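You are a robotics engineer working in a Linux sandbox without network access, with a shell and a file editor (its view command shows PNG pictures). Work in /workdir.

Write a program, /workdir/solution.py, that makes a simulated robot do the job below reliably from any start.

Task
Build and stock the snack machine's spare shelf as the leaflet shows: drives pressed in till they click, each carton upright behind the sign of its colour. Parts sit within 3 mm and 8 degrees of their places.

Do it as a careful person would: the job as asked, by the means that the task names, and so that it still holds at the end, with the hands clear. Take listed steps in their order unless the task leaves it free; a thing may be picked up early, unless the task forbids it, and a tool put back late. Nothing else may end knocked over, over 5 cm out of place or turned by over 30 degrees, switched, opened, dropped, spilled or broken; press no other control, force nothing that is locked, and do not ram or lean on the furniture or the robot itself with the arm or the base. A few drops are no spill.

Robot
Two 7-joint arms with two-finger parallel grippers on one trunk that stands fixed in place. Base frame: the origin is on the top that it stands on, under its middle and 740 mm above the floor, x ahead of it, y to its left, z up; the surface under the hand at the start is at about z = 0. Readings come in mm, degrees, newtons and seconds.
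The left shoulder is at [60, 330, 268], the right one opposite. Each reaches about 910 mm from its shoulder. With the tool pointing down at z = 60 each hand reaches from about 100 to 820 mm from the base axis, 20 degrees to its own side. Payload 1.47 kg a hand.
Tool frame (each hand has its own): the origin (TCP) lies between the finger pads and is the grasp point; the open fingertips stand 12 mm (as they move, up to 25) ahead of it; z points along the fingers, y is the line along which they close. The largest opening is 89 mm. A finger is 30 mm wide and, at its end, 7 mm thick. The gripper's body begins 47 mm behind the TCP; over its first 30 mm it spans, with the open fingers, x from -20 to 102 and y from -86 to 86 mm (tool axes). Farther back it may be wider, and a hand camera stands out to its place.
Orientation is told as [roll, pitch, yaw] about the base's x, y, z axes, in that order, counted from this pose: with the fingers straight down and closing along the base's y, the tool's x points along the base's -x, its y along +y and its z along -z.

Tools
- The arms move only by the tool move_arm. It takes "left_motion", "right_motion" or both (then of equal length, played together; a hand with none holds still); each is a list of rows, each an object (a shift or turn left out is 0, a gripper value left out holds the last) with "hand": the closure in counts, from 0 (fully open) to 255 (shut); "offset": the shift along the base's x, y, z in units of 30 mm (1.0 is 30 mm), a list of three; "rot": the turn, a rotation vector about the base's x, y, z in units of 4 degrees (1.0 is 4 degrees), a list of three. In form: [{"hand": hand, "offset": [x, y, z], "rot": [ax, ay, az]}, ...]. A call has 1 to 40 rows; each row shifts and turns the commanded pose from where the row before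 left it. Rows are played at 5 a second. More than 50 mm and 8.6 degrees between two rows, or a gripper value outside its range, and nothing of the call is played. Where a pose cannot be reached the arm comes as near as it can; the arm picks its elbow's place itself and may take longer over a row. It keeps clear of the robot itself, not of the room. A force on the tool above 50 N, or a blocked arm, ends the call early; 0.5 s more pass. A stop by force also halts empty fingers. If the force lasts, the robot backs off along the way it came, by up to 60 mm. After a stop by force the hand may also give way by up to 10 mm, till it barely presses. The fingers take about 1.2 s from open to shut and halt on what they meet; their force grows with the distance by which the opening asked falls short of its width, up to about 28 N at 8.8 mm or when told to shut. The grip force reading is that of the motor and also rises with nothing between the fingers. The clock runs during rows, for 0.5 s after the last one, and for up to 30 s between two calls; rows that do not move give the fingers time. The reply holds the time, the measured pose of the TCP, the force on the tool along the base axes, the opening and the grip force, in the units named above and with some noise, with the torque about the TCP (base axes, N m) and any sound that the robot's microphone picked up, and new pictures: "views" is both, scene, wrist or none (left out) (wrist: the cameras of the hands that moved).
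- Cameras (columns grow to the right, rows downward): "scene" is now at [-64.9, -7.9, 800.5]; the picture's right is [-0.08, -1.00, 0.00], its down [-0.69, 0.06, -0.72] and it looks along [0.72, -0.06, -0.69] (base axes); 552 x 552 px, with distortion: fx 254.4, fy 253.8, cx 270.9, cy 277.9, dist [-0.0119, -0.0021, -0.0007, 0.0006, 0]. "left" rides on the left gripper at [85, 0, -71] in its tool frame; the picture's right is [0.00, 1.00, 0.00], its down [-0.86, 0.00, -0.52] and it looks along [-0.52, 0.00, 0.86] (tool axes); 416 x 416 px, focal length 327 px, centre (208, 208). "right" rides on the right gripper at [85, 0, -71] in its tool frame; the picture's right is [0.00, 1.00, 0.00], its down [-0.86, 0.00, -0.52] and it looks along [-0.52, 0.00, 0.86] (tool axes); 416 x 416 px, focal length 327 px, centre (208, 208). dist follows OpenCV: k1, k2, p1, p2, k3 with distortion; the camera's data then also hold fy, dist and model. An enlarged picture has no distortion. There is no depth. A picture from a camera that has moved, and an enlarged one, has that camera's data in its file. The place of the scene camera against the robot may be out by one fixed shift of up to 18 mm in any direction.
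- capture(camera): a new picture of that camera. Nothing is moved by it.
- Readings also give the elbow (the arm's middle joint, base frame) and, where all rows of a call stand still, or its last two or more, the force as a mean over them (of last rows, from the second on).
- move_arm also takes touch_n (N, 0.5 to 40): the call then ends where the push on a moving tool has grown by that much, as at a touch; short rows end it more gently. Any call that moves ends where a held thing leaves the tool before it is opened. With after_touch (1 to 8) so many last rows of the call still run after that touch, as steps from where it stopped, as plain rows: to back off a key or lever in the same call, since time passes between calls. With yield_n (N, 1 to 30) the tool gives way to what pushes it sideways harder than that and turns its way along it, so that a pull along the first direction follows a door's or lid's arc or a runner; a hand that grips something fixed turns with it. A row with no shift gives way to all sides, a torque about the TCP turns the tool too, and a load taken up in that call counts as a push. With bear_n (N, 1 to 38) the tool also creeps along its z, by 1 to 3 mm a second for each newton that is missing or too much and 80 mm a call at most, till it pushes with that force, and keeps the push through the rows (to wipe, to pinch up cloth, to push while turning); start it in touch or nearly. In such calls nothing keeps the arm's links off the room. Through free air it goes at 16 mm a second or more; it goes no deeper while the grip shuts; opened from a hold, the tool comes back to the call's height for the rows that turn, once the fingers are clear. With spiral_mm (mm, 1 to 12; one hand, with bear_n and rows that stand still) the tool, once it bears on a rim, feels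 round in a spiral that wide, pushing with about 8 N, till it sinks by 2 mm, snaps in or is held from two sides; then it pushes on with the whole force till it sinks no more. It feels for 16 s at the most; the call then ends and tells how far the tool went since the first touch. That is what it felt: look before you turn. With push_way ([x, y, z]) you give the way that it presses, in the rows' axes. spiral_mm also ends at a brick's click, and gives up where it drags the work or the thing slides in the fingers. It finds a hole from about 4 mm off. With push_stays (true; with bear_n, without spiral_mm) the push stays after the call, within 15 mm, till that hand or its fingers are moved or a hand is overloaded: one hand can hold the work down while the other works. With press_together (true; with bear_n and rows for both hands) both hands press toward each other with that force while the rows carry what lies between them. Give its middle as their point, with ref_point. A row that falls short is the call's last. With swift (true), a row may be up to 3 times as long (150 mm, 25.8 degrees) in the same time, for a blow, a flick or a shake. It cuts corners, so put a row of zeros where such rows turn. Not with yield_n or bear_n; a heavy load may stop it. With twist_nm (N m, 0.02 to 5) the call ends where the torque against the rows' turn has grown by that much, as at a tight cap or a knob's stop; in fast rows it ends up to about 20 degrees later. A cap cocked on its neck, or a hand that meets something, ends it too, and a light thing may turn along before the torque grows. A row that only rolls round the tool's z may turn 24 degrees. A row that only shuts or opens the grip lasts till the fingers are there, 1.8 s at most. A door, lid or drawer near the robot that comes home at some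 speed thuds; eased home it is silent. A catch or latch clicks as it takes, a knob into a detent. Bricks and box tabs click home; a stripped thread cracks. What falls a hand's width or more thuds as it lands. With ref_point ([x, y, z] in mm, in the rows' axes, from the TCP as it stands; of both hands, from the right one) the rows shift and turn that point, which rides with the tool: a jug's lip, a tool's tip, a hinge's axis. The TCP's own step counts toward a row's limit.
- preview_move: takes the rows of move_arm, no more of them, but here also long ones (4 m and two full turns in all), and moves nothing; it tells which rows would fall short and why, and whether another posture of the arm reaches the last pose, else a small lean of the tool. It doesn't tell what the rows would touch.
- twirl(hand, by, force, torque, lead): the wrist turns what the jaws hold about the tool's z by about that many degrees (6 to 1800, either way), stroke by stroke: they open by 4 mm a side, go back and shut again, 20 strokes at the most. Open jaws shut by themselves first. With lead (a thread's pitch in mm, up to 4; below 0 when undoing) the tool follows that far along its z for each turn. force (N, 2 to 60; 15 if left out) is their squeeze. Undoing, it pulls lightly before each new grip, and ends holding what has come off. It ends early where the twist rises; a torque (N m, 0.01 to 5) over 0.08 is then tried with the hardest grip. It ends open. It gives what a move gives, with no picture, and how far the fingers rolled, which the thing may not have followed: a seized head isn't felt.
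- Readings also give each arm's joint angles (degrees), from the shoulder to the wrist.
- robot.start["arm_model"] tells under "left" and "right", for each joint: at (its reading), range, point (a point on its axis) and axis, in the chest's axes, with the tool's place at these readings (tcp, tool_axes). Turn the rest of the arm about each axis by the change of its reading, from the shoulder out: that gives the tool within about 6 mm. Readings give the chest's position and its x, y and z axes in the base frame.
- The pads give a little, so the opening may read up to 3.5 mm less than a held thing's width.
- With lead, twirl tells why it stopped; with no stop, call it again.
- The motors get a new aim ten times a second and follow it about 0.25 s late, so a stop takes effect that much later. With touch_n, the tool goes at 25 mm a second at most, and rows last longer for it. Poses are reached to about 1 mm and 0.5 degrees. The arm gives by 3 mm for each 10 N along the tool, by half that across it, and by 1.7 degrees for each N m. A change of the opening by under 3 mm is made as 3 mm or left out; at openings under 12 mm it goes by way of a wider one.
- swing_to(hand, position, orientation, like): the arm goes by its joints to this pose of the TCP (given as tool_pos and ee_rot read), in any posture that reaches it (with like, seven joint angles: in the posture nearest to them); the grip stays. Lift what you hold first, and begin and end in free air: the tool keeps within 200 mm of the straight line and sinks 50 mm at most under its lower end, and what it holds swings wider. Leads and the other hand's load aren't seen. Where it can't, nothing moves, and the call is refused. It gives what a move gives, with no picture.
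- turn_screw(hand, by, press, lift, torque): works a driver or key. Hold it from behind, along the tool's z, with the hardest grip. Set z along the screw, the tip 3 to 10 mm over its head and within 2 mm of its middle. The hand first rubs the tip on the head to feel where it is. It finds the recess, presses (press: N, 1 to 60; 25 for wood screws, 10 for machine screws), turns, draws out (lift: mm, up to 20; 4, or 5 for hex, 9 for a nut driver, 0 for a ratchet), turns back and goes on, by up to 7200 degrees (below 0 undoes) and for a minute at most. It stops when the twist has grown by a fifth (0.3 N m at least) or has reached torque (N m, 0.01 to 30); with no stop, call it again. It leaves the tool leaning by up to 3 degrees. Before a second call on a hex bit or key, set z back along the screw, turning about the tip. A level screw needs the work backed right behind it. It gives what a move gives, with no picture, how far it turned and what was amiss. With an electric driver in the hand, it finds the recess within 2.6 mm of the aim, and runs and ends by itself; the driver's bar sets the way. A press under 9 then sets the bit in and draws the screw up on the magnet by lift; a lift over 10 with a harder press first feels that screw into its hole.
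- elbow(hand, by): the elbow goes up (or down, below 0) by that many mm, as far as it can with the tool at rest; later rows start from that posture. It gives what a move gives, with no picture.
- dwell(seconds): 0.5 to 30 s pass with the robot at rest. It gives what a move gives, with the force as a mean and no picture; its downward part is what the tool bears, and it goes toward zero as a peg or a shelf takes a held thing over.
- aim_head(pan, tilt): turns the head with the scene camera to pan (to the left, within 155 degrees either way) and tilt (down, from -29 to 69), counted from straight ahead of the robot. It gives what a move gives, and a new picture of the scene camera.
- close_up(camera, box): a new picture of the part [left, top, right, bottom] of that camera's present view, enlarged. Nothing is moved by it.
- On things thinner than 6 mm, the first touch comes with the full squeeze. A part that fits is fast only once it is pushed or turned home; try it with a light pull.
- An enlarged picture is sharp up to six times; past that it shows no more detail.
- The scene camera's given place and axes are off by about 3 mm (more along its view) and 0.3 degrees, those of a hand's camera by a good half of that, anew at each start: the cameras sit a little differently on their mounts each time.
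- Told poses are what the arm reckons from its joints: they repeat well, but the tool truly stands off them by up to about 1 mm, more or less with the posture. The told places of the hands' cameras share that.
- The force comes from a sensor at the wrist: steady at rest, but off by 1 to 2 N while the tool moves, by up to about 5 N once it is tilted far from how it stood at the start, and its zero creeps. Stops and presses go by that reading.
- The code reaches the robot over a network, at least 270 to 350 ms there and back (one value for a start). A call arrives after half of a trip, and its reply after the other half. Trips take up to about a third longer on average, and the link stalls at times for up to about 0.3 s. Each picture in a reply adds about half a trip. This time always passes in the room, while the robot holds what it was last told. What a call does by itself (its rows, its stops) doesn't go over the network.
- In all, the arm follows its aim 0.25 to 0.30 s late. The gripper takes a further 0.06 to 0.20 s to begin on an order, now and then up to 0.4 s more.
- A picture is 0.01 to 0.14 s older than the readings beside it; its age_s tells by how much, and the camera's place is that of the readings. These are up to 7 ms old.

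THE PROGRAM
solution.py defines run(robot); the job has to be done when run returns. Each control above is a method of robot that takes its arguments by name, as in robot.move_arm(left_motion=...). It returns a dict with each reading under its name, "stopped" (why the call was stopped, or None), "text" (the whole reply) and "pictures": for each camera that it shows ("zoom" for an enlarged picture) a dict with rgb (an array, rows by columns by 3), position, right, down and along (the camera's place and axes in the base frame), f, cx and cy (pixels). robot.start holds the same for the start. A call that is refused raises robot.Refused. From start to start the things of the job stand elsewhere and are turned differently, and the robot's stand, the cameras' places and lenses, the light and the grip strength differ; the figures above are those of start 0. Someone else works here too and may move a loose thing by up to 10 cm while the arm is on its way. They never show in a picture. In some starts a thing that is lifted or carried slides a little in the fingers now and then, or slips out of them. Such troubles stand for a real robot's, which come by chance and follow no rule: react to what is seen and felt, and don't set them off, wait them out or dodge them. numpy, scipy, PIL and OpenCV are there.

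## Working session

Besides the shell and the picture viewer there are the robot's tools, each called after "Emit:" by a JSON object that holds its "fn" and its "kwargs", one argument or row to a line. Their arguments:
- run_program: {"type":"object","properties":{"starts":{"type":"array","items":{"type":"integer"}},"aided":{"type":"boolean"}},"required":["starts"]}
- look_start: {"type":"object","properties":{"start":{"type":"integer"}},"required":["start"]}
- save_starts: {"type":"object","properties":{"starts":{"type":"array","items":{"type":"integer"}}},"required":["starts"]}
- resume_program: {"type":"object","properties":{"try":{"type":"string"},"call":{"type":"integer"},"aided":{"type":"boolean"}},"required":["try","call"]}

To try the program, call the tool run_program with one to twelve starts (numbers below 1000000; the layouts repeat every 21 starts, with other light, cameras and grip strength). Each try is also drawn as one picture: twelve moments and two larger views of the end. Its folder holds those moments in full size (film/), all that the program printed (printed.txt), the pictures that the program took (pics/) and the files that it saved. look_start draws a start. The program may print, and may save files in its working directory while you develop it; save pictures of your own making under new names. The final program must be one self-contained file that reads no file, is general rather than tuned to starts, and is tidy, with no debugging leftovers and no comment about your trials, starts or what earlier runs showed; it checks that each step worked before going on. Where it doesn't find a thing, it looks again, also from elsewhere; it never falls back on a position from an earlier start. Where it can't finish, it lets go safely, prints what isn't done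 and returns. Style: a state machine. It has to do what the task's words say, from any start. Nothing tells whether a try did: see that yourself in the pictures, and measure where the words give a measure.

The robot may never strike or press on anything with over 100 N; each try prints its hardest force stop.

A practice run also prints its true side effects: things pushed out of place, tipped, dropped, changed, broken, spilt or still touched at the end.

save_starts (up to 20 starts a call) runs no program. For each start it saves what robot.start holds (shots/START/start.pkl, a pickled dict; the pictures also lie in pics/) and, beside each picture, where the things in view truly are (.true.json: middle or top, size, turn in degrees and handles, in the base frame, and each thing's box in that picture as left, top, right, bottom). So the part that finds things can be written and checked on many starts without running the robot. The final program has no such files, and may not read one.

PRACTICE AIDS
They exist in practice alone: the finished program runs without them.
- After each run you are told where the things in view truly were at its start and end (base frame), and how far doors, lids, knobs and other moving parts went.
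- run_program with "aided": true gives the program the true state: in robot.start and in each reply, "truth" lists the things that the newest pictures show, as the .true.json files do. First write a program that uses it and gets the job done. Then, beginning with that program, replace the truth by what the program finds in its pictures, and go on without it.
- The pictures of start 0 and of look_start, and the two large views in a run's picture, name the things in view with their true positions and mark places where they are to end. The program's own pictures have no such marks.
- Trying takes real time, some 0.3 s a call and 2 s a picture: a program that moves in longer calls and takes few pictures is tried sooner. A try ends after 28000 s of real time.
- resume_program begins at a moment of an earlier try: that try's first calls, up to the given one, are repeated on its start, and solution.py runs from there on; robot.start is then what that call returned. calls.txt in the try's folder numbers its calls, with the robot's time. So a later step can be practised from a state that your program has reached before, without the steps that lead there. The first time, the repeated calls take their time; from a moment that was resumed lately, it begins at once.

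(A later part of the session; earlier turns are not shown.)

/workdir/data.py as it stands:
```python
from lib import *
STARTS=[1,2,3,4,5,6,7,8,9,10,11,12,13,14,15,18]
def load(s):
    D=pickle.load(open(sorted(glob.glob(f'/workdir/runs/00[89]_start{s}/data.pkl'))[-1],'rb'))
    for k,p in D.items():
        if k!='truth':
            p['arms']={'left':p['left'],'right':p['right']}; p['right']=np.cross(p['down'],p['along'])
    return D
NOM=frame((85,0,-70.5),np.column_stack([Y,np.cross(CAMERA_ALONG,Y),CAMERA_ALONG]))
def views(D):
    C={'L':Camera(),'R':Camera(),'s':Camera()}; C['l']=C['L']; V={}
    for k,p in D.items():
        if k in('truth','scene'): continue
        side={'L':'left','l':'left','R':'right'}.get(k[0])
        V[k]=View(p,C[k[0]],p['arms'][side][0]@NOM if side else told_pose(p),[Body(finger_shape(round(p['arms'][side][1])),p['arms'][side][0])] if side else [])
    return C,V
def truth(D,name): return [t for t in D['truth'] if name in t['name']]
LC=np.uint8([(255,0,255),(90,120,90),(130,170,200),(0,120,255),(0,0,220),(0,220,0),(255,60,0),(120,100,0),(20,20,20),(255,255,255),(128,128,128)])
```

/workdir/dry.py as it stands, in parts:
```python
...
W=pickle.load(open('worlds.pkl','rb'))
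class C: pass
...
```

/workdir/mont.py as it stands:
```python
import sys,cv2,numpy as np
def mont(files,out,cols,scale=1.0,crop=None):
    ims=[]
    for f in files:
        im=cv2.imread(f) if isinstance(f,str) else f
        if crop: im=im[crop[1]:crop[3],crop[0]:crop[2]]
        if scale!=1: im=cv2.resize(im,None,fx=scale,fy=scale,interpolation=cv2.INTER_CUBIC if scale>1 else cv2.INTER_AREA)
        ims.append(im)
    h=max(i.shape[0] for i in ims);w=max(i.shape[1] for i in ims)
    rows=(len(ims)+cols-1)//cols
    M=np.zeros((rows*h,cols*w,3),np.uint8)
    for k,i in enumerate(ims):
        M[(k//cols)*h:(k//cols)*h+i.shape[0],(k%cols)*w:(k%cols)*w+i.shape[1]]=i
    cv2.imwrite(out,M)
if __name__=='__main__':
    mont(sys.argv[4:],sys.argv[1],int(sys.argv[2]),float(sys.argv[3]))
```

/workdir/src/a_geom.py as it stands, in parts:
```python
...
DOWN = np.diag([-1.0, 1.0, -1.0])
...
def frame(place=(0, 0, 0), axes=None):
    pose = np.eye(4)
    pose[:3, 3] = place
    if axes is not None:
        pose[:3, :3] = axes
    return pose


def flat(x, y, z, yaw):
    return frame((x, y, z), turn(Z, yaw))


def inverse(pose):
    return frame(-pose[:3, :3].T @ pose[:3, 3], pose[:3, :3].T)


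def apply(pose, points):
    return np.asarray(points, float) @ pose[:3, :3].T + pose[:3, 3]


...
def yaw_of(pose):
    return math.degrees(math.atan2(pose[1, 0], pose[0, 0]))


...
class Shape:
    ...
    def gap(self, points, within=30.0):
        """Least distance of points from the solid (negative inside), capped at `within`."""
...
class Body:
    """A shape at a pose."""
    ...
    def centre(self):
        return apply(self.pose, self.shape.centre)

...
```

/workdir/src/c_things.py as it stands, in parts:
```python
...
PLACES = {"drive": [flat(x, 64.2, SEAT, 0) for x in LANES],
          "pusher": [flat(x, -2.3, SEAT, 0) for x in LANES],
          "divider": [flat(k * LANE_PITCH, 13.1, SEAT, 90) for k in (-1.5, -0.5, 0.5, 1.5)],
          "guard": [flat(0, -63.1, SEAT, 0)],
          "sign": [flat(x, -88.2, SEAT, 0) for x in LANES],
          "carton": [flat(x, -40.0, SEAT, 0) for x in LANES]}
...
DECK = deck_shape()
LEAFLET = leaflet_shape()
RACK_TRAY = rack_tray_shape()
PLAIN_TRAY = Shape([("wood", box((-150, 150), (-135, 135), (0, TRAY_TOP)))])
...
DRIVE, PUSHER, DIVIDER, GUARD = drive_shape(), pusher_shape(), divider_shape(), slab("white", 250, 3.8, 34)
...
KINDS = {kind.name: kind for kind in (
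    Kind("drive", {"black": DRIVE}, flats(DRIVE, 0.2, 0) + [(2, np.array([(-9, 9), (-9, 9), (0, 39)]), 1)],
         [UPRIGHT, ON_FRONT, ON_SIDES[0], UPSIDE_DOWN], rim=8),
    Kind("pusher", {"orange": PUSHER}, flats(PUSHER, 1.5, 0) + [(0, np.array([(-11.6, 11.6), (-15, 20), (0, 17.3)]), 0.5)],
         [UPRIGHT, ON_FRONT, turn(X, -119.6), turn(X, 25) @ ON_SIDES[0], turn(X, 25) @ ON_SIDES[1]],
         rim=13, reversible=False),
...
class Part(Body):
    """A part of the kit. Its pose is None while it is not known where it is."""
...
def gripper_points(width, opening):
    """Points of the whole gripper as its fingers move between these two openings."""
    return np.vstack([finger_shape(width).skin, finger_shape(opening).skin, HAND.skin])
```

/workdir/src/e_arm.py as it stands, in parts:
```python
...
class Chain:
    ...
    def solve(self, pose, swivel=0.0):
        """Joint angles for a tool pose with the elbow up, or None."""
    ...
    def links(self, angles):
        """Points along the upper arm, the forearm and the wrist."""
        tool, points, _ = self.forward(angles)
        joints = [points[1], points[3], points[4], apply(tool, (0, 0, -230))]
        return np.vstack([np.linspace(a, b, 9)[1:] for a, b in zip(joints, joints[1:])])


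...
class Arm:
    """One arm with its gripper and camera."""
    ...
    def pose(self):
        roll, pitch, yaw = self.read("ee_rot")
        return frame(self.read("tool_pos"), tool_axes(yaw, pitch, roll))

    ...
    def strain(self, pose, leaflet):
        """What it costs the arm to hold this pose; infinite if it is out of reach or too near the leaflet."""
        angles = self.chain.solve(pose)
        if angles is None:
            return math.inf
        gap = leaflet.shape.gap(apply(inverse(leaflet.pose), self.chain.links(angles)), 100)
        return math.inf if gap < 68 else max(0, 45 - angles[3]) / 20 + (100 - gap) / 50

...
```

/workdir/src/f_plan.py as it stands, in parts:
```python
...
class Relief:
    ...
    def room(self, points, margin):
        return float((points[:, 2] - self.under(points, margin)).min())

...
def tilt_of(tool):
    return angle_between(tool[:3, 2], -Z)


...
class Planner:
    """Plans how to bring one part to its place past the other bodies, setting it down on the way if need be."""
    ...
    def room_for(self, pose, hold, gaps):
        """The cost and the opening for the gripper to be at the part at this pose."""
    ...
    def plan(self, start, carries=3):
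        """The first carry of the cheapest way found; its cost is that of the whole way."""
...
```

```bash
cd /workdir; grep -v "force on the tool changed" runs/011_start3/printed.txt | grep -v -E "follow_deck True|confirm.*True|APPROACH > GRASP|RELEASE > CHECK|CHECK > CHOOSE|ALIGN > INSERT|sits_right.*True" | cut -c1-230 | head -150
```

```text
[45 #19] SURVEY > SURVEY  cpu 4
[92 #37] SURVEY > READ_LEAFLET  cpu 5
lanes from left to right: blue, red, green
[101 #39] READ_LEAFLET > COUNT_PARTS  cpu 0
[114 #45]    confirm red sign False 0.16 [ 599.4 -289.9   22. ] moved [-2.   0.2 -0.  -0.  -0.9  0.2]
[114 #45]    confirm red sign False 0.53 [ 599.3 -374.9   22. ] moved [-2.6 -0.3 -0.  -0.  -1.   0.2]
[114 #45]    confirm green sign False 0.0 [ 599.4 -289.9   22. ] moved [-0.1  0.   0.  -0.  -0.   0. ]
[114 #45]    refresh found divider [ 420.3 -284.5   32. ] up [-0.0, 0.0, 1.0]; divider [ 420.  -341.7   32. ] up [0.0, -0.02, 1.0]; divider [ 420. -402.   32.] up [0.0, -0.05, 1.0]; divider [ 420.7 -461.3   32. ] up [0.0, -0.03, 1
[132 #50]    refresh found drive [590.  149.   27.5] up [0.0, 0.0, 1.0]; drive [590.4 319.7  27.5] up [-0.0, 0.0, 1.0]; drive [590.2 234.4  27.5] up [0.0, 0.0, 1.0]; pusher [666.5 174.9  33.9] up [-0.17, -0.08, 0.98]; pusher [504.
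[132 #50] COUNT_PARTS > CHOOSE  cpu 15
[132 #50] CHOOSE > APPROACH drive [590.  149.   27.5] right to place [ 496.9 -114.5    6.6] cost 2.0 w44 open 60/56 tilt 0/0 tcp [ 0.   0.  37.2] cpu 19
[179 #57] GRASP > CARRY_OVER width 44.0 F [0.2 0.5 0.2] cpu 0
[185 #60] CARRY_OVER > ALIGN width 44.0 F [-0.1  0.2 -1.5] cpu 0
[186 #62]    sight_load [0.82, 1.0] grip [ 1.6 -0.4  2.   0.1 -0.1  0. ] deck [485.6 -50.2] -170.68
[191 #66]    sight_load [0.81, 1.0] grip [ 1.4 -0.4  2.2  0.1  0.1  0. ] deck [485.5 -50.3] -170.67
[196 #70]    sight_load [0.75, 1.0] grip [ 1.3 -0.7  2.3  0.1  0.3  0.1] deck [485.5 -50. ] -170.67
[200 #74]    sight_load [0.75, 1.0] grip [ 1.2 -0.8  2.3  0.2  0.4  0.1] deck [485.5 -50. ] -170.67
[204 #76] ALIGN > PUT_BACK  cpu 3
[204 #76] PUT_BACK > CARRY_OVER  cpu 0
[211 #79] CARRY_OVER > ALIGN width 44.0 F [ 0.3  0.  -0.9] cpu 0
[212 #81]    sight_load [0.98, 0.9] grip [ 0.8 -0.1  5.  -0.1 -0.3  0.2] deck [486.  -50.6] -170.64
[220 #85]    sight_load [0.86, 0.95] grip [ 1.4  0.3  4.6 -0.1 -0.7  0.1] deck [485.  -49.9] -170.79
[225 #87] INSERT > RELEASE off seat [-0.1 -0.7 -0.9] F [0.3 0.1 0.3] cpu 0
[232 #92] CHOOSE > APPROACH drive [592.9 149.3  27.5] right to place [ 495.3 -113.2    6.6] cost 2.0 w44 open 60/56 tilt 10/10 tcp [ 0.   3.9 39.1] cpu 17
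[270 #100] GRASP > CHOOSE width 59.9 F [0.  0.2 0.2] cpu 0
[270 #100] CHOOSE > SEARCH  cpu 0
[284 #105]    refresh found drive [498.5 178.5  27.5] up [0.0, 0.0, 1.0] | missing 
[284 #105] SEARCH > CHOOSE  cpu 2
[284 #105] CHOOSE > APPROACH drive [498.5 178.5  27.5] right to place [579.3 -99.6   6.6] cost 1.3 w30 open 46/42 tilt 0/0 tcp [ 0.   0.  38.4] cpu 11
[316 #112] GRASP > CARRY_OVER width 30.0 F [-0.3  0.   0.2] cpu 0
[326 #114] CARRY_OVER > ALIGN width 30.0 F [-0.1  0.4 -0.5] cpu 0
[327 #116]    sight_load [0.95, 0.99] grip [-0.8 -0.2  1.2  0.1  1.1  0.2] deck [485.7 -50.2] -170.68
[336 #120]    sight_load [0.94, 0.74] grip [-0.2 -0.2  1.  -0.1  0.6  0.2] deck [485.9 -50.2] -170.75
[341 #122] INSERT > PRESS off seat [0.7 0.3 0.3] F [-0.9 -0.3  0.6] cpu 0
[344 #123]   ! move_arm None | snap
[348 #125]   ! move_arm stopped in row 5 (right hand): the force on the tool passed its limit at 50 N (the readings are from after the stop); the commanded pose is now the measured one | None
[348 #125] PRESS > RELEASE off seat [ 1.9 -0.3 -4.7] F [-0.5 -0.2  0.2] cpu 0
drive is in its place
[354 #130] CHOOSE > APPROACH drive [589.8 235.   27.5] left to place [ 411.8 -127.4    6.6] cost 2.4 w44 open 60/56 tilt 10/10 tcp [ 0.   3.9 39.1] cpu 10
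[382 #137] GRASP > CARRY_OVER width 44.0 F [0.1 0.5 0.4] cpu 0
[388 #139] CARRY_OVER > ALIGN width 44.0 F [ 0.3  0.4 -0.6] cpu 0
[389 #141]    sight_load [0.78, 1.0] grip [-0.5  0.   0.4 -0.  -0.5 -0.1] deck [486.3 -51.8] -170.81
[398 #145]    sight_load [0.91, 0.59] grip [-1.4 -0.1  1.6  0.2 -0.5  0.1] deck [486.3 -51.9] -170.83
[403 #147] INSERT > PRESS off seat [0.5 0.3 0.9] F [-0.1  1.4  1.1] cpu 0
[405 #148]   ! move_arm None | snap
[410 #150] PRESS > RELEASE off seat [ 1.1 -2.6 -6.5] F [-10.2  14.6  37.3] cpu 0
[412 #151]   ! move_arm None | pop
[414 #152]   ! move_arm None | snap
drive is in its place
[417 #155] CHOOSE > APPROACH drive [590.5 320.   26.1] left to stage [530. 140.   8.] cost 5.3 w44 open 60/56 tilt 16/10 tcp [ 0.   3.9 39.1] cpu 55
[453 #158] APPROACH > CHOOSE  cpu 0
[453 #158] CHOOSE > APPROACH drive [590.7 321.   27.5] left to stage [530. 140.   8.] cost 5.1 w44 open 60/56 tilt 10/10 tcp [ 0.   2.7 32.2] cpu 88
[496 #164] GRASP > CARRY_OVER width 44.0 F [0.1 0.3 0.2] cpu 0
[501 #166] CARRY_OVER > ALIGN width 44.0 F [ 0.4  0.5 -0.6] cpu 0
[502 #168]    sight_load [0.65, 0.95] grip [ 0.7  0.1 -0.6 -0.1 -1.1  0.1] deck [486.4 -52.3] -170.73
[510 #172]    sight_load [0.81, 1.0] grip [ 0.5  0.1  0.1 -0.1 -1.4  0.1] deck [486.6 -52.3] -170.79
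[515 #174] INSERT > RELEASE off seat [-0.5  0.1  0.3] F [0.5 0.  0. ] cpu 0
[520 #179] CHOOSE > APPROACH drive [530.4 141.3  27.5] right to place [ 496.9 -115.7    6.6] cost 1.2 w30 open 46/42 tilt 0/0 tcp [ 0.   0.  38.4] cpu 1
[540 #186] GRASP > CARRY_OVER width 30.0 F [0.1 0.1 0.2] cpu 0
[546 #188] CARRY_OVER > ALIGN width 30.0 F [-0.3  0.  -1. ] cpu 0
[548 #190]    sight_load [0.97, 1.0] grip [-1.8 -0.1  1.5 -0.1  1.2  0. ] deck [486.3 -50.8] -170.78
[556 #194]    sight_load [0.92, 0.76] grip [-1.4 -0.1  1.2 -0.2  0.7  0. ] deck [486.5 -51.3] -170.85
[561 #196] INSERT > PRESS off seat [0.5 0.6 1. ] F [-0.4  0.1  0.6] cpu 0
[564 #197]   ! move_arm None | snap
[569 #199] PRESS > RELEASE off seat [ 2.8  0.3 -6.2] F [-12.6  -8.   37.1] cpu 0
[570 #200]   ! move_arm None | pop
drive is in its place
[576 #204] CHOOSE > APPROACH pusher [503.9 235.   39.1] left to place [402.1 -62.4   6.6] cost 1.6 w5 open 21/17 tilt 0/0 tcp [  0.  -17.6  72.5] cpu 13
[609 #211] GRASP > CARRY_OVER width 4.9 F [0.6 0.3 0.1] cpu 0
[618 #213] CARRY_OVER > ALIGN width 4.9 F [ 0.2  0.4 -0.3] cpu 0
[619 #215]    sight_load [0.96, 1.0] grip [-3.4 -0.2 -0.1 -0.1  3.3  0.3] deck [486.2 -51.8] -170.80
[628 #219]    sight_load [0.98, 1.0] grip [-3.5 -0.3  0.9 -0.4  2.5  0.4] deck [486.2 -51.8] -170.75
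[634 #221] INSERT > RELEASE off seat [0.4 0.  0.5] F [-0.4  0.1  0.1] cpu 0
pusher is in its place
[640 #226] CHOOSE > APPROACH pusher [521.5 335.3  39.1] left to place [485.7 -49.3   6.6] cost 1.7 w5 open 21/17 tilt 0/0 tcp [  0.  -17.6  72.5] cpu 14
[666 #232] GRASP > CARRY_OVER width 4.9 F [0.5 0.5 0.1] cpu 0
[672 #234] CARRY_OVER > ALIGN width 4.9 F [ 0.6  0.6 -0.5] cpu 0
[673 #236]    sight_load [0.93, 0.99] grip [ 2.6  0.2  0.3 -0.1 -1.   0.1] deck [487.  -51.9] -170.76
[682 #240]    sight_load [0.93, 1.0] grip [ 0.5  0.1  0.6  0.1  0.7 -0.1] deck [486.6 -51.7] -170.76
[688 #242] INSERT > RELEASE off seat [ 0.6 -0.2 -0.5] F [-0.3  0.8  1. ] cpu 0
pusher is in its place
[693 #247] CHOOSE > APPROACH pusher [666.1 175.   34. ] right to stage [530. 140.   8.] cost 6.9 w5 open 21/17 tilt 30/40 tcp [-24.9 -17.6  60.9] cpu 58
[742 #254] GRASP > CARRY_OVER width 5.1 F [-0.2 -0.1  0.2] cpu 0
[752 #256] CARRY_OVER > ALIGN width 5.1 F [ 0.2  0.4 -0.2] cpu 0
[753 #258]    sight_load [0.99, 0.99] grip [-0.3 -0.1 -0.4 -0.1 -0.5  0.2] deck [485.3 -51. ] -170.81
[761 #262]    sight_load [0.99, 0.99] grip [-0.2 -0.  -0.3  0.  -0.9  0.1] deck [485.9 -50.8] -170.91
[767 #264] INSERT > RELEASE off seat [ 0.3  0.1 -1. ] F [-0.2  0.   1. ] cpu 0
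[773 #269] CHOOSE > APPROACH pusher [530.4 139.9  38.3] right to place [569.5 -35.1   6.6] cost 1.4 w5 open 21/17 tilt 0/0 tcp [  0.  -17.6  72.5] cpu 0
[788 #275] GRASP > CARRY_OVER width 4.9 F [-0.2  0.1  0.5] cpu 0
[794 #277] CARRY_OVER > ALIGN width 4.9 F [ 0.   0.2 -0.3] cpu 0
[795 #279]    sight_load [0.98, 1.0] grip [-1.2  0.1 -0.8 -0.1  1.3  0.1] deck [486.4 -51.1] -170.77
[803 #283]    sight_load [0.99, 1.0] grip [-1.  -0.   0.3 -0.1  0.7  0.1] deck [486.4 -51.2] -170.82
[810 #285] INSERT > RELEASE off seat [-0.2 -0.   0.1] F [ 0.1 -0.2  1.1] cpu 0
pusher is in its place
[816 #290] CHOOSE > APPROACH divider [ 420.3 -284.5   32. ] right to place [530.4 -57.2   6.6] cost 0.3 w3 open 19/15 tilt 0/0 tcp [ 0.   0.  45.1] cpu 1
[833 #296] GRASP > CARRY_OVER width 2.7 F [-0.1  0.6  0. ] cpu 0
[838 #298] CARRY_OVER > ALIGN width 2.7 F [ 0.5  0.3 -0.5] cpu 0
[840 #300]    sight_load [0.99, 0.99] grip [-1.6 -0.1 -0.8  0.1  0.1 -0. ] deck [486.2 -51.2] -170.78
[848 #304]    sight_load [0.99, 0.98] grip [-1.4 -0.2  0.1  0.9  0.2  0.2] deck [486.5 -51.4] -170.74
[854 #307] INSERT > ALIGN off seat [ 0.4 -0.  19.6] F [-0.4  0.1 -0.9] cpu 0
[856 #309]    sight_load [0.95, 0.89] grip [-2.  -0.1  2.8  0.3  1.1  0.1] deck [486.3 -51.3] -170.75
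[861 #311] INSERT > RELEASE off seat [ 0.5 -0.2 -3.1] F [-2.4 -1.9  5.3] cpu 0
divider is in its place
[867 #316] CHOOSE > APPROACH divider [ 420.  -341.7   32. ] right to place [614.5 -43.4   6.6] cost 0.3 w3 open 19/15 tilt 1/0 tcp [ 0.   0.  45.1] cpu 0
[874 #319]    confirm divider False 0.39 [ 420.  -341.7   32. ] moved [-0.4 -1.1  0.   0.2 -0.   0.7]
[874 #319] APPROACH > CHOOSE  cpu 0
[874 #319] CHOOSE > SEARCH  cpu 0
[884 #323]    confirm guard False 0.99 [ 539.5 -374.6   24.9] moved [-0.1  0.9 -0.   0.  -0.6  0.2]
[884 #323]    confirm divider False 0.36 [ 419.4 -284.7   32. ] moved [ 3.4 -5.4 -0.   3.5 -0.  -0.4]
[884 #323]    refresh found divider [ 419.8 -341.9   31.9] up [-0.0, -0.05, 1.0] | missing 
[884 #323] SEARCH > CHOOSE  cpu 1
[884 #323] CHOOSE > APPROACH divider [ 420.2 -461.3   32. ] right to place [614.5 -43.4   6.6] cost 0.3 w3 open 19/15 tilt 1/0 tcp [ 0.   0.  45.1] cpu 1
[900 #329] GRASP > CARRY_OVER width 2.7 F [-0.2  0.1  0.2] cpu 0
[910 #331] CARRY_OVER > ALIGN width 2.7 F [-0.3  0.2 -0.6] cpu 0
[911 #333]    sight_load [0.94, 1.0] grip [-0.8 -0.   4.2 -0.2 -0.3  0.4] deck [486.2 -50.9] -170.80
[919 #337]    sight_load [0.98, 0.99] grip [-2.  -0.   4.8 -0.1  0.   0.1] deck [486.4 -52.2] -170.86
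[925 #339] INSERT > RELEASE off seat [ 0.7  0.1 -0.2] F [-0.3  0.2  0.3] cpu 0
divider is in its place
[930 #344] CHOOSE > APPROACH divider [ 419.7 -401.7   31.9] right to place [446.3 -71.    6.6] cost 0.3 w3 open 19/15 tilt 2/0 tcp [ 0.   0.  45.1] cpu 0
[946 #350] GRASP > CARRY_OVER width 2.7 F [-0.7 -0.4  0.1] cpu 0
[951 #352] CARRY_OVER > ALIGN width 2.7 F [-0.1  0.4 -0.4] cpu 0
[952 #354]    sight_load [0.98, 0.98] grip [ 0.8  0.1 -0.4 -0.2 -0.   0.2] deck [486.4 -51.1] -170.76
[961 #358]    sight_load [0.99, 1.0] grip [ 0.7 -0.1  0.4 -0.2  0.1  0.1] deck [486.7 -51.3] -170.77
[967 #360] INSERT > RELEASE off seat [ 0.6  0.1 -0.2] F [-0.7 -0.1  0.7] cpu 0
divider is in its place
[972 #365] CHOOSE > APPROACH divider [ 419.8 -341.9   31.9] right to place [362.8 -84.9   6.6] cost 0.3 w3 open 19/15 tilt 3/0 tcp [ 0.   0.  45.1] cpu 0
[987 #371] GRASP > CARRY_OVER width 2.7 F [0.1 0.3 0.3] cpu 0
[993 #373] CARRY_OVER > ALIGN width 2.7 F [-0.4  0.1  0.2] cpu 0
[994 #375]    sight_load [0.98, 0.99] grip [ 0.3 -0.  -0.4  0.2 -0.1 -0.1] deck [486.5 -51.3] -170.77
[1003 #379]    sight_load [1.0, 1.0] grip [ 0.9  0.1  0.3 -0.2  0.1 -0.1] deck [486.6 -51.8] -170.81
[1009 #382] INSERT > ALIGN off seat [-0.  -0.2 19.2] F [-0.3  0.  -0.5] cpu 0
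[1010 #384]    sight_load [1.0, 0.91] grip [ 2.1  0.1  1.8 -0.3 -2.5 -0. ] deck [486.8 -51.7] -170.83
[1016 #386] INSERT > RELEASE off seat [-0.3  0.2  0.7] F [-0.9 -0.1  0.2] cpu 0
divider is in its place
[1021 #391] CHOOSE > APPROACH guard [ 539.7 -374.1   24.9] right to place [476.5  11.2   6.6] cost 0.7 w4 open 20/13 tilt 1/0 tcp [ 0.   0.  44.2] cpu 0
[1036 #397] GRASP > CARRY_OVER width 4.1 F [0.9 0.2 0.1] cpu 0
[1046 #399] CARRY_OVER > ALIGN width 4.1 F [-0.1  0.1 -0.2] cpu 0
[1047 #401]    sight_load [0.97, 1.0] grip [ 0.5  0.1 -3.  -0.1 -0.4 -0. ] deck [486.2 -51.3] -170.78
[1056 #405]    sight_load [0.99, 1.0] grip [ 1.2  0.  -3.3 -0.3 -1.   0. ] deck [486.4 -51.4] -170.76
[1062 #408] INSERT > ALIGN off seat [ 1.  -0.7 19.3] F [-0.7  0.1  0.3] cpu 0
[1063 #410]    sight_load [0.99, 1.0] grip [ 2.1 -0.  -4.5 -0.3 -0.9 -0. ] deck [486.4 -51.6] -170.77
[1069 #413] INSERT > ALIGN off seat [ 0.2 -0.1 19.1] F [-0.4  0.  -0.3] cpu 0
[1070 #415]    sight_load [1.0, 0.82] grip [ 3.1 -0.2 -6.  -1.3 -3.  -0.1] deck [486.4 -51.7] -170.77
[1077 #418] INSERT > ALIGN off seat [-1.1 -1.6 20.8] F [-0.2  0.2 -0.1] cpu 0
[1078 #420]    sight_load [0.98, 1.0] grip [ 3.  -0.  -5.1 -0.5 -3.7 -0. ] deck [486.3 -51.3] -170.79
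[1084 #423] INSERT > ALIGN off seat [ 1.1  0.  20.8] F [-0.5  0.1 -0.3] cpu 0
[1085 #425]    sight_load [1.0, 0.95] grip [ 2.6 -0.4 -4.6 -1.7 -8.  -0.2] deck [486.1 -51.5] -170.75
[1090 #429]    sight_load [0.75, 1.0] grip [ 3.9 -0.  -4.9 -0.7 -5.8 -0.2] deck [486.1 -51.3] -170.78
[1097 #432] INSERT > ALIGN off seat [-0.7 -3.4 15.5] F [-0.4  0.5 -0.5] cpu 0
[1098 #434]    sight_load [0.99, 1.0] grip [ 4.8 -0.1 -4.8 -0.6 -7.3 -0. ] deck [486.4 -51.2] -170.78
```

```bash
cd /workdir && sed -n '/^\[185 #60/,/^\[204 #76\] PUT/p' runs/011_start3/printed.txt | cut -c1-200; grep -v "force on the tool changed" runs/011_start3/printed.txt | sed -n '/^\[1098 #434/,$p' | grep -E " > |!|False|slipped" | grep -v -E "APPROACH > GRASP|RELEASE > CHECK|CHECK > CHOOSE|ALIGN > INSERT|CARRY_OVER > ALIGN|GRASP > CARRY" | cut -c1-170 | head -70
```

```text
[185 #60] CARRY_OVER > ALIGN width 44.0 F [-0.1  0.2 -1.5] cpu 0
[186 #61]    follow_deck True 0.93 [485.7 -50.2] -170.61
[186 #62]    sight_load [0.82, 1.0] grip [ 1.6 -0.4  2.   0.1 -0.1  0. ] deck [485.6 -50.2] -170.68
[191 #65]    follow_deck True 0.94 [485.6 -50.4] -170.59
[191 #66]    sight_load [0.81, 1.0] grip [ 1.4 -0.4  2.2  0.1  0.1  0. ] deck [485.5 -50.3] -170.67
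[196 #69]    follow_deck True 0.94 [485.5 -50. ] -170.58
[196 #70]    sight_load [0.75, 1.0] grip [ 1.3 -0.7  2.3  0.1  0.3  0.1] deck [485.5 -50. ] -170.67
[200 #73]    follow_deck True 0.94 [485.5 -50. ] -170.58
[200 #74]    sight_load [0.75, 1.0] grip [ 1.2 -0.8  2.3  0.2  0.4  0.1] deck [485.5 -50. ] -170.67
[204 #76] ALIGN > PUT_BACK  cpu 3
[204 #76] PUT_BACK > CARRY_OVER  cpu 0
[1104 #437] INSERT > PUT_BACK off seat [ 0.5  0.8 20.3] F [-0.1  0.7 -0.3] cpu 0
[1104 #437] PUT_BACK > CARRY_OVER  cpu 0
[1127 #447] INSERT > RELEASE off seat [-0.1 -0.8 -1.5] F [-0.3 -0.4  0.1] cpu 0
[1133 #452] CHOOSE > APPROACH guard [ 538.1 -374.4   24.8] right to place [477.6  11.6   6.7] cost 0.7 w4 open 20/13 tilt 1/0 tcp [ 0.   0.  44.2] cpu 0
[1170 #468] INSERT > RELEASE off seat [-0.9  0.5  3.5] F [-1.   0.   0.1] cpu 0
[1175 #473] CHOOSE > APPROACH red sign [ 600.4 -460.2   22. ] right to place [472.5  35.5   6.7] cost 3.0 w3 open 19/15 tilt 1/0 tcp [ 0.   0.  38.1] cpu 3
[1184 #476]    confirm red sign False 0.32 [ 600.4 -460.2   22. ] moved [-1.6 -0.2  0.  -0.  -2.7 -0.2]
[1184 #476] APPROACH > CHOOSE  cpu 0
[1184 #476] CHOOSE > SEARCH  cpu 0
[1196 #480] SEARCH > CHOOSE  cpu 0
[1196 #480] CHOOSE > APPROACH green sign [ 599.6 -375.    22. ] right to place [388.5  21.8   6.7] cost 3.0 w3 open 19/15 tilt 0/0 tcp [ 0.   0.  38.1] cpu 3
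[1234 #497] INSERT > ALIGN off seat [-0.4  0.1 18.6] F [-0.3  0.3  0.1] cpu 0
[1241 #502] INSERT > ALIGN off seat [-0.5 -0.2 18.7] F [ 0.1 -0.3  0.2] cpu 0
[1248 #507] INSERT > ALIGN off seat [-1.1 -0.4 18.9] F [ 0.5 -0.3  0.4] cpu 0
[1255 #512] INSERT > ALIGN off seat [ 1.8  0.5 19.2] F [-0.1  0.1  0. ] cpu 0
[1262 #517] INSERT > ALIGN off seat [ 0.3 -1.7 19.1] F [-0.6  0.5  0.3] cpu 0
[1269 #522] INSERT > PUT_BACK off seat [-0.3  2.  18.6] F [-0.3 -0.3  0.2] cpu 0
[1269 #522] PUT_BACK > CARRY_OVER  cpu 0
[1298 #541] INSERT > ALIGN off seat [ 0.2  0.7 20. ] F [-0.3  0.   0. ] cpu 0
[1309 #549] INSERT > RELEASE off seat [ 0.5 -0.1 -0.6] F [-0.2  0.3  0.8] cpu 0
[1314 #554] CHOOSE > APPROACH red sign [ 598.5 -459.5   22. ] right to place [472.2  35.4   6.7] cost 3.1 w3 open 19/15 tilt 2/0 tcp [ 0.   0.  38.1] cpu 3
[1350 #570] INSERT > RELEASE off seat [ 0.7 -0.1  0.4] F [-0.6 -0.6  1.2] cpu 0
[1356 #575] CHOOSE > APPROACH green sign [ 598.3 -376.    21.9] right to place [388.8  22.2   6.7] cost 3.1 w3 open 19/15 tilt 2/0 tcp [ 0.   0.  38.1] cpu 2
[1363 #578]    confirm green sign False 0.28 [ 598.3 -376.    21.9] moved [ 0.3 -0.2  0.   0.1 -1.4 -3.1]
[1363 #578] APPROACH > CHOOSE  cpu 0
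[1363 #578] CHOOSE > SEARCH  cpu 0
[1376 #582]    confirm blue sign False 1.0 [ 600.7 -289.8   22. ] moved [-1.  -0.   0.  -0.  -0.7 -0.4]
[1376 #582]    confirm green sign False 0.02 [ 599.4 -289.9   22. ] moved [-2.1 -0.  -0.  -0.  -0.9  0.1]
[1376 #582] SEARCH > CHOOSE  cpu 0
[1376 #582] CHOOSE > APPROACH green sign [ 599.9 -375.    22. ] right to place [388.8  22.2   6.7] cost 3.0 w3 open 19/15 tilt 0/0 tcp [ 0.   0.  38.1] cpu 1
[1382 #585]    confirm green sign False 0.36 [ 599.9 -375.    22. ] moved [-0.7 -1.5 -0.   0.   1.7  1.3]
[1382 #585] APPROACH > CHOOSE  cpu 0
[1382 #585] CHOOSE > SEARCH  cpu 0
[1394 #589] SEARCH > CHOOSE  cpu 0
[1394 #589] CHOOSE > APPROACH green sign [ 599.9 -375.1   22. ] right to place [388.8  22.2   6.7] cost 3.0 w3 open 19/15 tilt 0/0 tcp [ 0.   0.  38.1] cpu 2
[1400 #592]    confirm green sign False 0.3 [ 599.9 -375.1   22. ] moved [-0.6 -1.2 -0.   0.   0.7  2.1]
[1400 #592] APPROACH > CHOOSE  cpu 0
[1400 #592] CHOOSE > SEARCH  cpu 0
[1413 #596] SEARCH > CHOOSE  cpu 0
[1413 #596] CHOOSE > APPROACH green sign [ 599.8 -375.3   22. ] right to place [388.8  22.2   6.7] cost 3.0 w3 open 19/15 tilt 1/0 tcp [ 0.   0.  38.1] cpu 2
[1419 #599]    confirm green sign False 0.31 [ 599.8 -375.3   22. ] moved [-0.4 -0.9 -0.   0.   1.3  1.7]
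[1419 #599] APPROACH > CHOOSE  cpu 0
[1419 #599] CHOOSE > SEARCH  cpu 0
[1431 #603] SEARCH > CHOOSE  cpu 0
[1431 #603] CHOOSE > APPROACH green sign [ 599.7 -374.9   22. ] right to place [388.8  22.2   6.7] cost 3.1 w3 open 19/15 tilt 1/0 tcp [ 0.   0.  38.1] cpu 2
[1438 #606]    confirm green sign False 0.3 [ 599.7 -374.9   22. ] moved [-0.8 -1.6  0.   0.1  1.4  1.2]
[1438 #606] APPROACH > CHOOSE  cpu 0
[1438 #606] CHOOSE > SEARCH  cpu 0
[1450 #610]    confirm blue sign False 1.0 [ 599.8 -289.8   22. ] moved [-0.1 -0.3 -0.   0.  -0.1  0.4]
[1450 #610]    confirm green sign False 0.01 [ 599.4 -289.9   22. ] moved [-2.1 -0.  -0.  -0.  -0.9  0.1]
[1450 #610] SEARCH > CHOOSE  cpu 0
[1450 #610] CHOOSE > APPROACH green sign [ 599.8 -375.2   22. ] right to place [388.8  22.2   6.7] cost 3.1 w3 open 19/15 tilt 1/0 tcp [ 0.   0.  38.1] cpu 2
[1456 #613]    confirm green sign False 0.27 [ 599.8 -375.2   22. ] moved [-0.  -1.4 -0.   0.  -0.6  1.8]
[1456 #613] APPROACH > CHOOSE  cpu 0
[1456 #613] CHOOSE > SEARCH  cpu 0
[1468 #617]    confirm blue sign False 1.0 [ 600.1 -290.2   22. ] moved [-0.5  0.3  0.  -0.  -0.5  0. ]
[1468 #617]    confirm green sign False 0.0 [ 599.4 -289.9   22. ] moved [-0.1 -0.1 -0.  -0.  -0.   0. ]
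[1468 #617] SEARCH > CHOOSE  cpu 0
[1468 #617] CHOOSE > APPROACH green sign [ 599.9 -375.2   22. ] right to place [388.8  22.2   6.7] cost 3.0 w3 open 19/15 tilt 0/0 tcp [ 0.   0.  38.1] cpu 2
[1475 #620]    confirm green sign False 0.3 [ 599.9 -375.2   22. ] moved [-0.2 -1.5  0.   0.  -0.2  1.7]
[1475 #620] APPROACH > CHOOSE  cpu 0
[1475 #620] CHOOSE > SEARCH  cpu 0
[1487 #624]    confirm blue sign False 1.0 [ 599.2 -289.7   22. ] moved [ 0.7 -0.9  0.   0.   0.4 -0.6]
[1487 #624]    confirm green sign False 0.0 [ 599.4 -289.9   22. ] moved [ 0.1 -0.  -0.   0.   0.  -0. ]
[1487 #624] SEARCH > CHOOSE  cpu 0
[1487 #624] CHOOSE > APPROACH green sign [ 600.  -375.3   22. ] right to place [388.8  22.2   6.7] cost 3.0 w3 open 19/15 tilt 1/0 tcp [ 0.   0.  38.1] cpu 1
[1493 #627]    confirm green sign False 0.38 [ 600.  -375.3   22. ] moved [-0.8 -1.   0.   0.1  1.8  1.9]
[1493 #627] APPROACH > CHOOSE  cpu 0
[1493 #627] CHOOSE > SEARCH  cpu 0
[1505 #631]    confirm blue sign False 1.0 [ 599.9 -290.4   22. ] moved [-0.5  0.2  0.  -0.  -0.3  0.3]
```

```bash
cd /workdir && cat > pk.py <<'EOF'
import sys,glob,os
from mont import mont
run=sys.argv[1]; calls=[l.split() for l in open(f'runs/{run}/calls.txt')]
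z=[int(c[0]) for c in calls if c[-1]=='close_up']
files=sorted(glob.glob(f'runs/{run}/pics/*.png'),key=lambda f:int(os.path.basename(f).split('_')[0]))
zf=[i for i,f in enumerate(files) if 'zoom' in f]
out=[]
for n in map(int,sys.argv[2:]):
    k=min(range(len(z)),key=lambda i:abs(z[i]-n)); out+=[files[zf[k]-1],files[zf[k]]]
print(out)
import cv2
mont([cv2.resize(cv2.imread(f),(440,440),interpolation=cv2.INTER_AREA) for f in out],'v/a.png',4)
EOF
python pk.py 011_start3 405 420 495 505; sed -n '/^\[1196 #480\] CHOOSE/,/^\[1269 #522\] INSERT/p' runs/011_start3/printed.txt | cut -c1-150 | grep -v follow_deck; head -3 runs/011_start3/calls.txt
```

```text
['runs/011_start3/pics/453_right.png', 'runs/011_start3/pics/454_zoom.png', 'runs/011_start3/pics/468_right.png', 'runs/011_start3/pics/469_zoom.png', 'runs/011_start3/pics/545_right.png', 'runs/011_start3/pics/546_zoom.png', 'runs/011_start3/pics/555_right.png', 'runs/011_start3/pics/556_zoom.png']
[1196 #480] CHOOSE > APPROACH green sign [ 599.6 -375.    22. ] right to place [388.5  21.8   6.7] cost 3.0 w3 open 19/15 tilt 0/0 tcp [ 0.   0.  38.1
[1203 #483]    confirm green sign True 0.8 [ 598.2 -375.8   21.9] moved [-1.5 -0.8 -0.2 -0.  -4.   0. ]
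[1203 #483] APPROACH > GRASP  cpu 0
[1211 #486] GRASP > CARRY_OVER width 2.7 F [ 0.  -0.4  0.2] cpu 0
[1217 #488] CARRY_OVER > ALIGN width 2.7 F [-0.3 -0.2  0.3] cpu 0
[1219 #490]    sight_load [0.93, 0.0] grip [-0.3  0.   0.3  0.1  1.3 -0. ] deck [486.6 -51.4] -170.74
[1228 #494]    sight_load [0.86, 0.0] grip [ 0.4  0.  -2.2  0.   4.1  0. ] deck [486.3 -51.7] -170.80
[1228 #494] ALIGN > INSERT  cpu 2
[1233 #496]   ! move_arm stopped in row 7 (right hand): the force on the tool changed by as much as was asked; the commanded pose now lies on the row'
[1234 #497] INSERT > ALIGN off seat [-0.4  0.1 18.6] F [-0.3  0.3  0.1] cpu 0
[1235 #499]    sight_load [0.8, 0.0] grip [ 0.3 -0.  -3.4 -0.1  6.5  0. ] deck [486.3 -51.6] -170.77
[1235 #499] ALIGN > INSERT  cpu 1
[1240 #501]   ! move_arm stopped in row 7 (right hand): the force on the tool changed by as much as was asked; the commanded pose now lies on the row'
[1241 #502] INSERT > ALIGN off seat [-0.5 -0.2 18.7] F [ 0.1 -0.3  0.2] cpu 0
[1242 #504]    sight_load [0.82, 0.0] grip [ 0.2 -0.  -3.8 -0.1  7.2  0. ] deck [486.4 -51.6] -170.67
[1242 #504] ALIGN > INSERT  cpu 1
[1247 #506]   ! move_arm stopped in row 5 (right hand): the force on the tool changed by as much as was asked; the commanded pose now lies on the row'
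[1248 #507] INSERT > ALIGN off seat [-1.1 -0.4 18.9] F [ 0.5 -0.3  0.4] cpu 0
[1249 #509]    sight_load [0.8, 0.0] grip [ 0.2 -0.  -3.7 -0.2  6.9  0. ] deck [486.2 -51.7] -170.69
[1249 #509] ALIGN > INSERT  cpu 1
[1254 #511]   ! move_arm stopped in row 5 (right hand): the force on the tool changed by as much as was asked; the commanded pose now lies on the row'
[1255 #512] INSERT > ALIGN off seat [ 1.8  0.5 19.2] F [-0.1  0.1  0. ] cpu 0
[1256 #514]    sight_load [0.79, 0.0] grip [ 0.5 -0.  -3.9 -0.2  6.8  0. ] deck [486.3 -51.5] -170.75
[1256 #514] ALIGN > INSERT  cpu 1
[1261 #516]   ! move_arm stopped in row 7 (right hand): the force on the tool changed by as much as was asked; the commanded pose now lies on the row'
[1262 #517] INSERT > ALIGN off seat [ 0.3 -1.7 19.1] F [-0.6  0.5  0.3] cpu 0
[1263 #519]    sight_load [0.81, 0.0] grip [-0.2 -0.1 -4.2 -0.5  8.5  0. ] deck [486.4 -51.7] -170.77
[1263 #519] ALIGN > INSERT  cpu 1
[1268 #521]   ! move_arm stopped in row 6 (right hand): the force on the tool changed by as much as was asked; the commanded pose now lies on the row'
[1269 #522] INSERT > PUT_BACK off seat [-0.3  2.  18.6] F [-0.3 -0.3  0.2] cpu 0
1 2.4 s move_arm
2 4.9 s move_arm
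3 6.4 s aim_head
```

View /workdir/v/a.png

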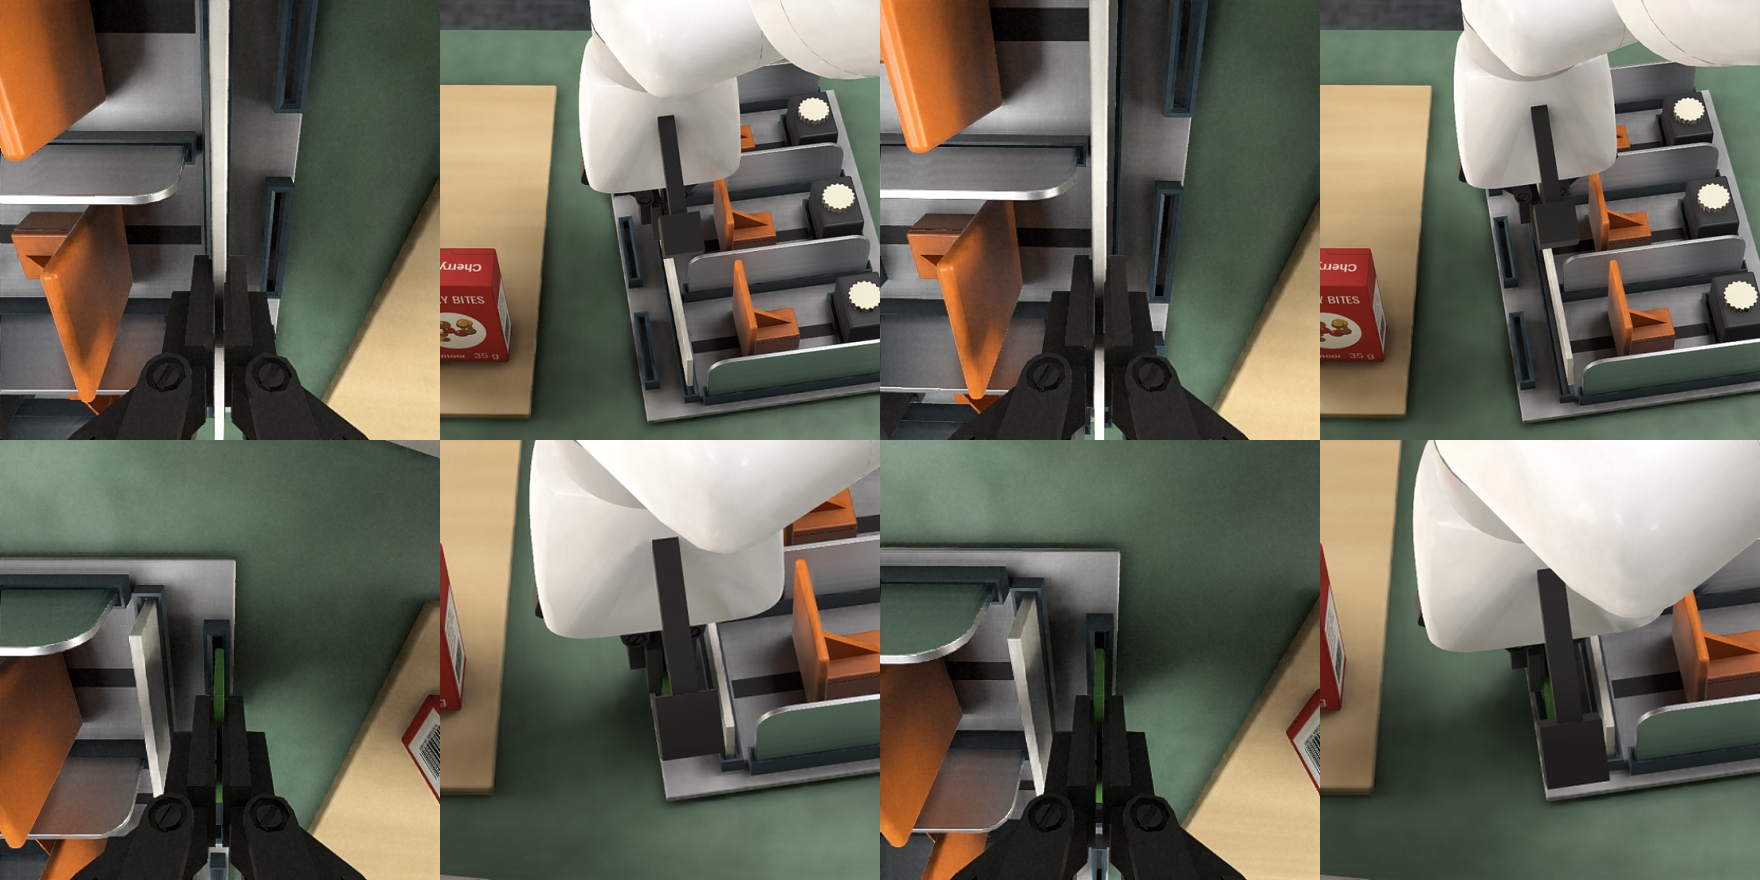

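```bash
cd /workdir && cat > t17.py <<'EOF'
from dry import *
import cProfile,pstats
s=2
c=C(); c.robot=C(); c.robot.start=c.readings=pickle.load(open(f'shots/{s}/start.pkl','rb'))
arms=[Arm(c,'left'),Arm(c,'right')]
dp,tp,lp,pl=W[s]
deck=Body(DECK,dp,'deck'); trays=[Body(PLAIN_TRAY,tp[0],'tray'),Body(RACK_TRAY,tp[1],'rack')]; lf=Body(LEAFLET,lp,'leaflet')
parts=[Part(KINDS[k],col,p) for k,col,p in pl]
guard=Body(GUARD,dp@PLACES['guard'][0]); sign=[p for p in parts if p.kind.name=='sign'][0]
divs=[Body(DIVIDER,dp@q) for q in PLACES['divider']]
for i in range(3):
    P=Planner(sign,arms,[deck,guard]+divs,lf,[],[])
    g=dp@PLACES['sign'][i]
    for h in [h for h in P.holds if tilt_of(h.tool)<1 and abs(h.tool[0,3])<1][:4]:
        pts=apply(g@h.tool,gripper_points(h.width,13))
        print(i,h.tool[:3,3],round(h.cost,2),[round(P.relief.room(pts,m),1) for m in (1,3,5)],P.room_for(g,h,((6,0),(3.5,.2))),[a.strain(g@h.tool,lf) for a in arms])
p=[p for p in parts if p.kind.name=='pusher' and p.pose[2,2]<.5][0]
spots=sorted(itertools.product(range(350,661,30),range(-520,581,30)),key=lambda q:math.dist(q,p.centre[:2])+math.dist(q,dp[:2,3]))
P=Planner(p,arms,[deck,lf]+trays+[q for q in parts if q is not p],lf,[dp@q for q in PLACES['pusher']],spots)
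print(len(P.holds))
cProfile.run('t=P.plan(p.pose)','prof'); pstats.Stats('prof').sort_stats('cumtime').print_stats(14)
EOF
python t17.py | cut -c1-150 | grep -v '^$'
```

```text
0 [ 0.   0.  43.1] 0.89 [8.6, 8.6, -5.0] (0.8999999999999999, 13) [0.0, inf]
0 [ 0.   0.  43.1] 0.89 [8.6, 8.6, -5.0] (0.8999999999999999, 13) [0.0, inf]
0 [ 0.   0.  38.1] 0.55 [3.6, 3.6, -10.0] (0.8999999999999999, 13) [0.0, inf]
0 [ 0.   0.  38.1] 0.55 [3.6, 3.6, -10.0] (0.8999999999999999, 13) [0.0, inf]
1 [ 0.   0.  43.1] 0.89 [8.6, -5.0, -5.0] (2.5, 15) [0.0, inf]
1 [ 0.   0.  43.1] 0.89 [8.6, -5.0, -5.0] (2.5, 15) [0.0, inf]
1 [ 0.   0.  38.1] 0.55 [3.6, -10.0, -10.0] (2.5, 15) [0.0, inf]
1 [ 0.   0.  38.1] 0.55 [3.6, -10.0, -10.0] (2.5, 15) [0.0, inf]
2 [ 0.   0.  43.1] 0.89 [8.6, 8.6, -5.0] (0.8999999999999999, 13) [0.0, np.float64(0.4914046175370811)]
2 [ 0.   0.  43.1] 0.89 [8.6, 8.6, -5.0] (0.8999999999999999, 13) [0.0, np.float64(0.4913900796802841)]
2 [ 0.   0.  38.1] 0.55 [3.6, 3.6, -10.0] (0.8999999999999999, 13) [0.0, np.float64(0.4968029553142844)]
2 [ 0.   0.  38.1] 0.55 [3.6, 3.6, -10.0] (0.8999999999999999, 13) [0.0, np.float64(0.49678812266996375)]
3698
Sat Dec 26 06:03:41 2026    prof
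         9394541 function calls (9394528 primitive calls) in 108.767 seconds
   Ordered by: cumulative time
   List reduced from 186 to 14 due to restriction <14>
   ncalls  tottime  percall  cumtime  percall filename:lineno(function)
        1    0.000    0.000  108.766  108.766 {built-in method builtins.exec}
        1    0.000    0.000  108.766  108.766 <string>:1(<module>)
     14/1    0.008    0.001  108.766  108.766 <string>:1207(plan)
      258    2.322    0.009  106.719    0.414 <string>:1176(transfer)
   945313    3.281    0.000  103.200    0.000 <string>:1153(room_for)
   133516    0.327    0.000   62.933    0.000 <string>:1061(tightness)
   178780    3.884    0.000   62.606    0.000 <string>:1058(room)
   184497   40.026    0.000   57.325    0.000 <string>:1050(under)
   188752   20.747    0.000   20.873    0.000 <string>:39(apply)
    66758    0.159    0.000   15.968    0.000 {built-in method builtins.next}
    74314    0.181    0.000   15.850    0.000 <string>:1163(<genexpr>)
     7674    0.331    0.000   15.669    0.002 <string>:1145(clears_part)
```

```bash
cd /workdir && cat > t18.py <<'EOF'
from dry import *
for s in STARTS:
    c=C(); c.robot=C(); c.robot.start=c.readings=pickle.load(open(f'shots/{s}/start.pkl','rb'))
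    arms=[Arm(c,'left'),Arm(c,'right')]
    dp,tp,lp,pl=W[s]; lf=Body(LEAFLET,lp,'leaflet'); out=[]
    for kn,z in (('divider',45),('guard',44),('sign',38)):
        for q in PLACES[kn]:
            T=dp@q@frame((0,0,z),DOWN); best=None
            for f in (0,180):
                a=arms[1].chain.solve(T@flat(0,0,0,f))
                if a is not None:
                    L=apply(inverse(lp),arms[1].chain.links(a)); g=[np.min(np.linalg.norm(LEAFLET.skin-p,axis=1)) for p in L]
                    best='%3.0f/%3.0f@%d'%(LEAFLET.gap(L,200),min(g),np.argmin(g))
            out.append(best or '   none  ')
    print('%2d'%s,dp[:2,3].round(),'%4.0f'%yaw_of(dp),lp[:2,3].round(),'%3.0f'%yaw_of(lp),' '.join(out))
print(arms[1].chain.points.round(), arms[1].chain.at)
EOF
python t18.py
```

```text
 1 [502.   6.]    9 [272.  30.]   5 111/150@1 105/138@1  88/123@2  68/102@2 102/141@1 117/152@0 105/143@1  91/131@2
 2 [495. -88.]  179 [278. -43.]  -3  60/ 86@1  68/ 92@0  78/ 98@0  83/103@0  67/ 90@0  55/ 77@1  64/ 88@0  75/ 93@0
 3 [486. -52.] -171 [270.  35.]   0 101/138@2 109/149@1 126/158@0 136/164@0 106/145@1  83/126@2 101/141@1 114/151@1
 4 [487. -59.]   20 [271.  42.]   3 133/158@13 123/161@1 108/148@1  93/130@2 124/160@1 137/167@0 124/161@1 107/149@1
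 5 [489. -72.]   94 [281.  19.]   9 100/152@0  97/147@1  93/138@1  89/127@2  94/131@1  94/135@1  88/126@2  81/109@2
 6 [471.  27.]    0 [290. -11.]   1  92/125@0  88/116@1  75/104@1  62/ 86@2  88/121@1  97/129@0  89/123@1  82/111@1
 7 [524.  31.]  -81 [319.  10.]  -1  72/ 89@3  87/116@2  96/132@2 103/145@1 105/143@1  96/131@2 106/146@1 115/155@1
 8 [483. -34.]   -3 [274. -30.]   0  80/106@0  78/100@0  68/ 93@1  59/ 81@1  80/103@0  84/109@0  81/104@0  72/ 98@0
 9 [ 489. -113.]   -2 [257. -27.]   1  84/105@0  79/ 99@0  71/ 95@0  61/ 90@0  79/101@0  86/107@0  81/102@0  79/ 97@0
10 [458.  25.]   94 [291.  19.]  -5 124/159@0 115/151@1 103/139@1  86/118@2  87/136@2 102/144@1  83/130@2  71/109@2
11 [534. -21.]  -86 [289. -11.]  -1  64/ 85@2  77/104@1  86/115@1  92/123@1  88/120@1  79/111@1  89/123@1  97/128@0
12 [532.  13.]    5 [298.  -2.]  -6 100/138@1  91/127@1  79/114@2  77/ 94@2  94/131@1 110/143@0  95/134@1  90/124@1
13 [439. -75.]   87 [288. -13.]  -6 119/138@0 108/134@0  96/128@0  85/117@1  95/127@0 104/131@0  93/125@1  78/113@1
14 [588. -78.]   99 [316. -53.]   1  76/107@1  76/102@1  74/ 96@1  71/ 88@1  66/ 79@2  64/ 79@2  62/ 68@2  47/ 52@2
15 [502. 171.]    4 [311.  75.]   2 117/149@12  97/130@4  59/ 85@4    none   106/148@3 134/172@12 111/156@3  86/124@4
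18 [506. -92.]   -7 [273.  -9.]  -0  96/124@0  92/119@0  82/113@1  78/104@1  98/121@0 103/127@0 100/122@0  93/118@0
[[  60. -330.  268.]
 [  60. -330.  268.]
 [ -11. -482.  508.]
 [  37. -474.  527.]
 [ 368. -356.  535.]
 [ 368. -356.  535.]
 [ 436. -323.  438.]] [  65.   -35.   -50.3  125.3  -26.6   79.9 -154.6]
```

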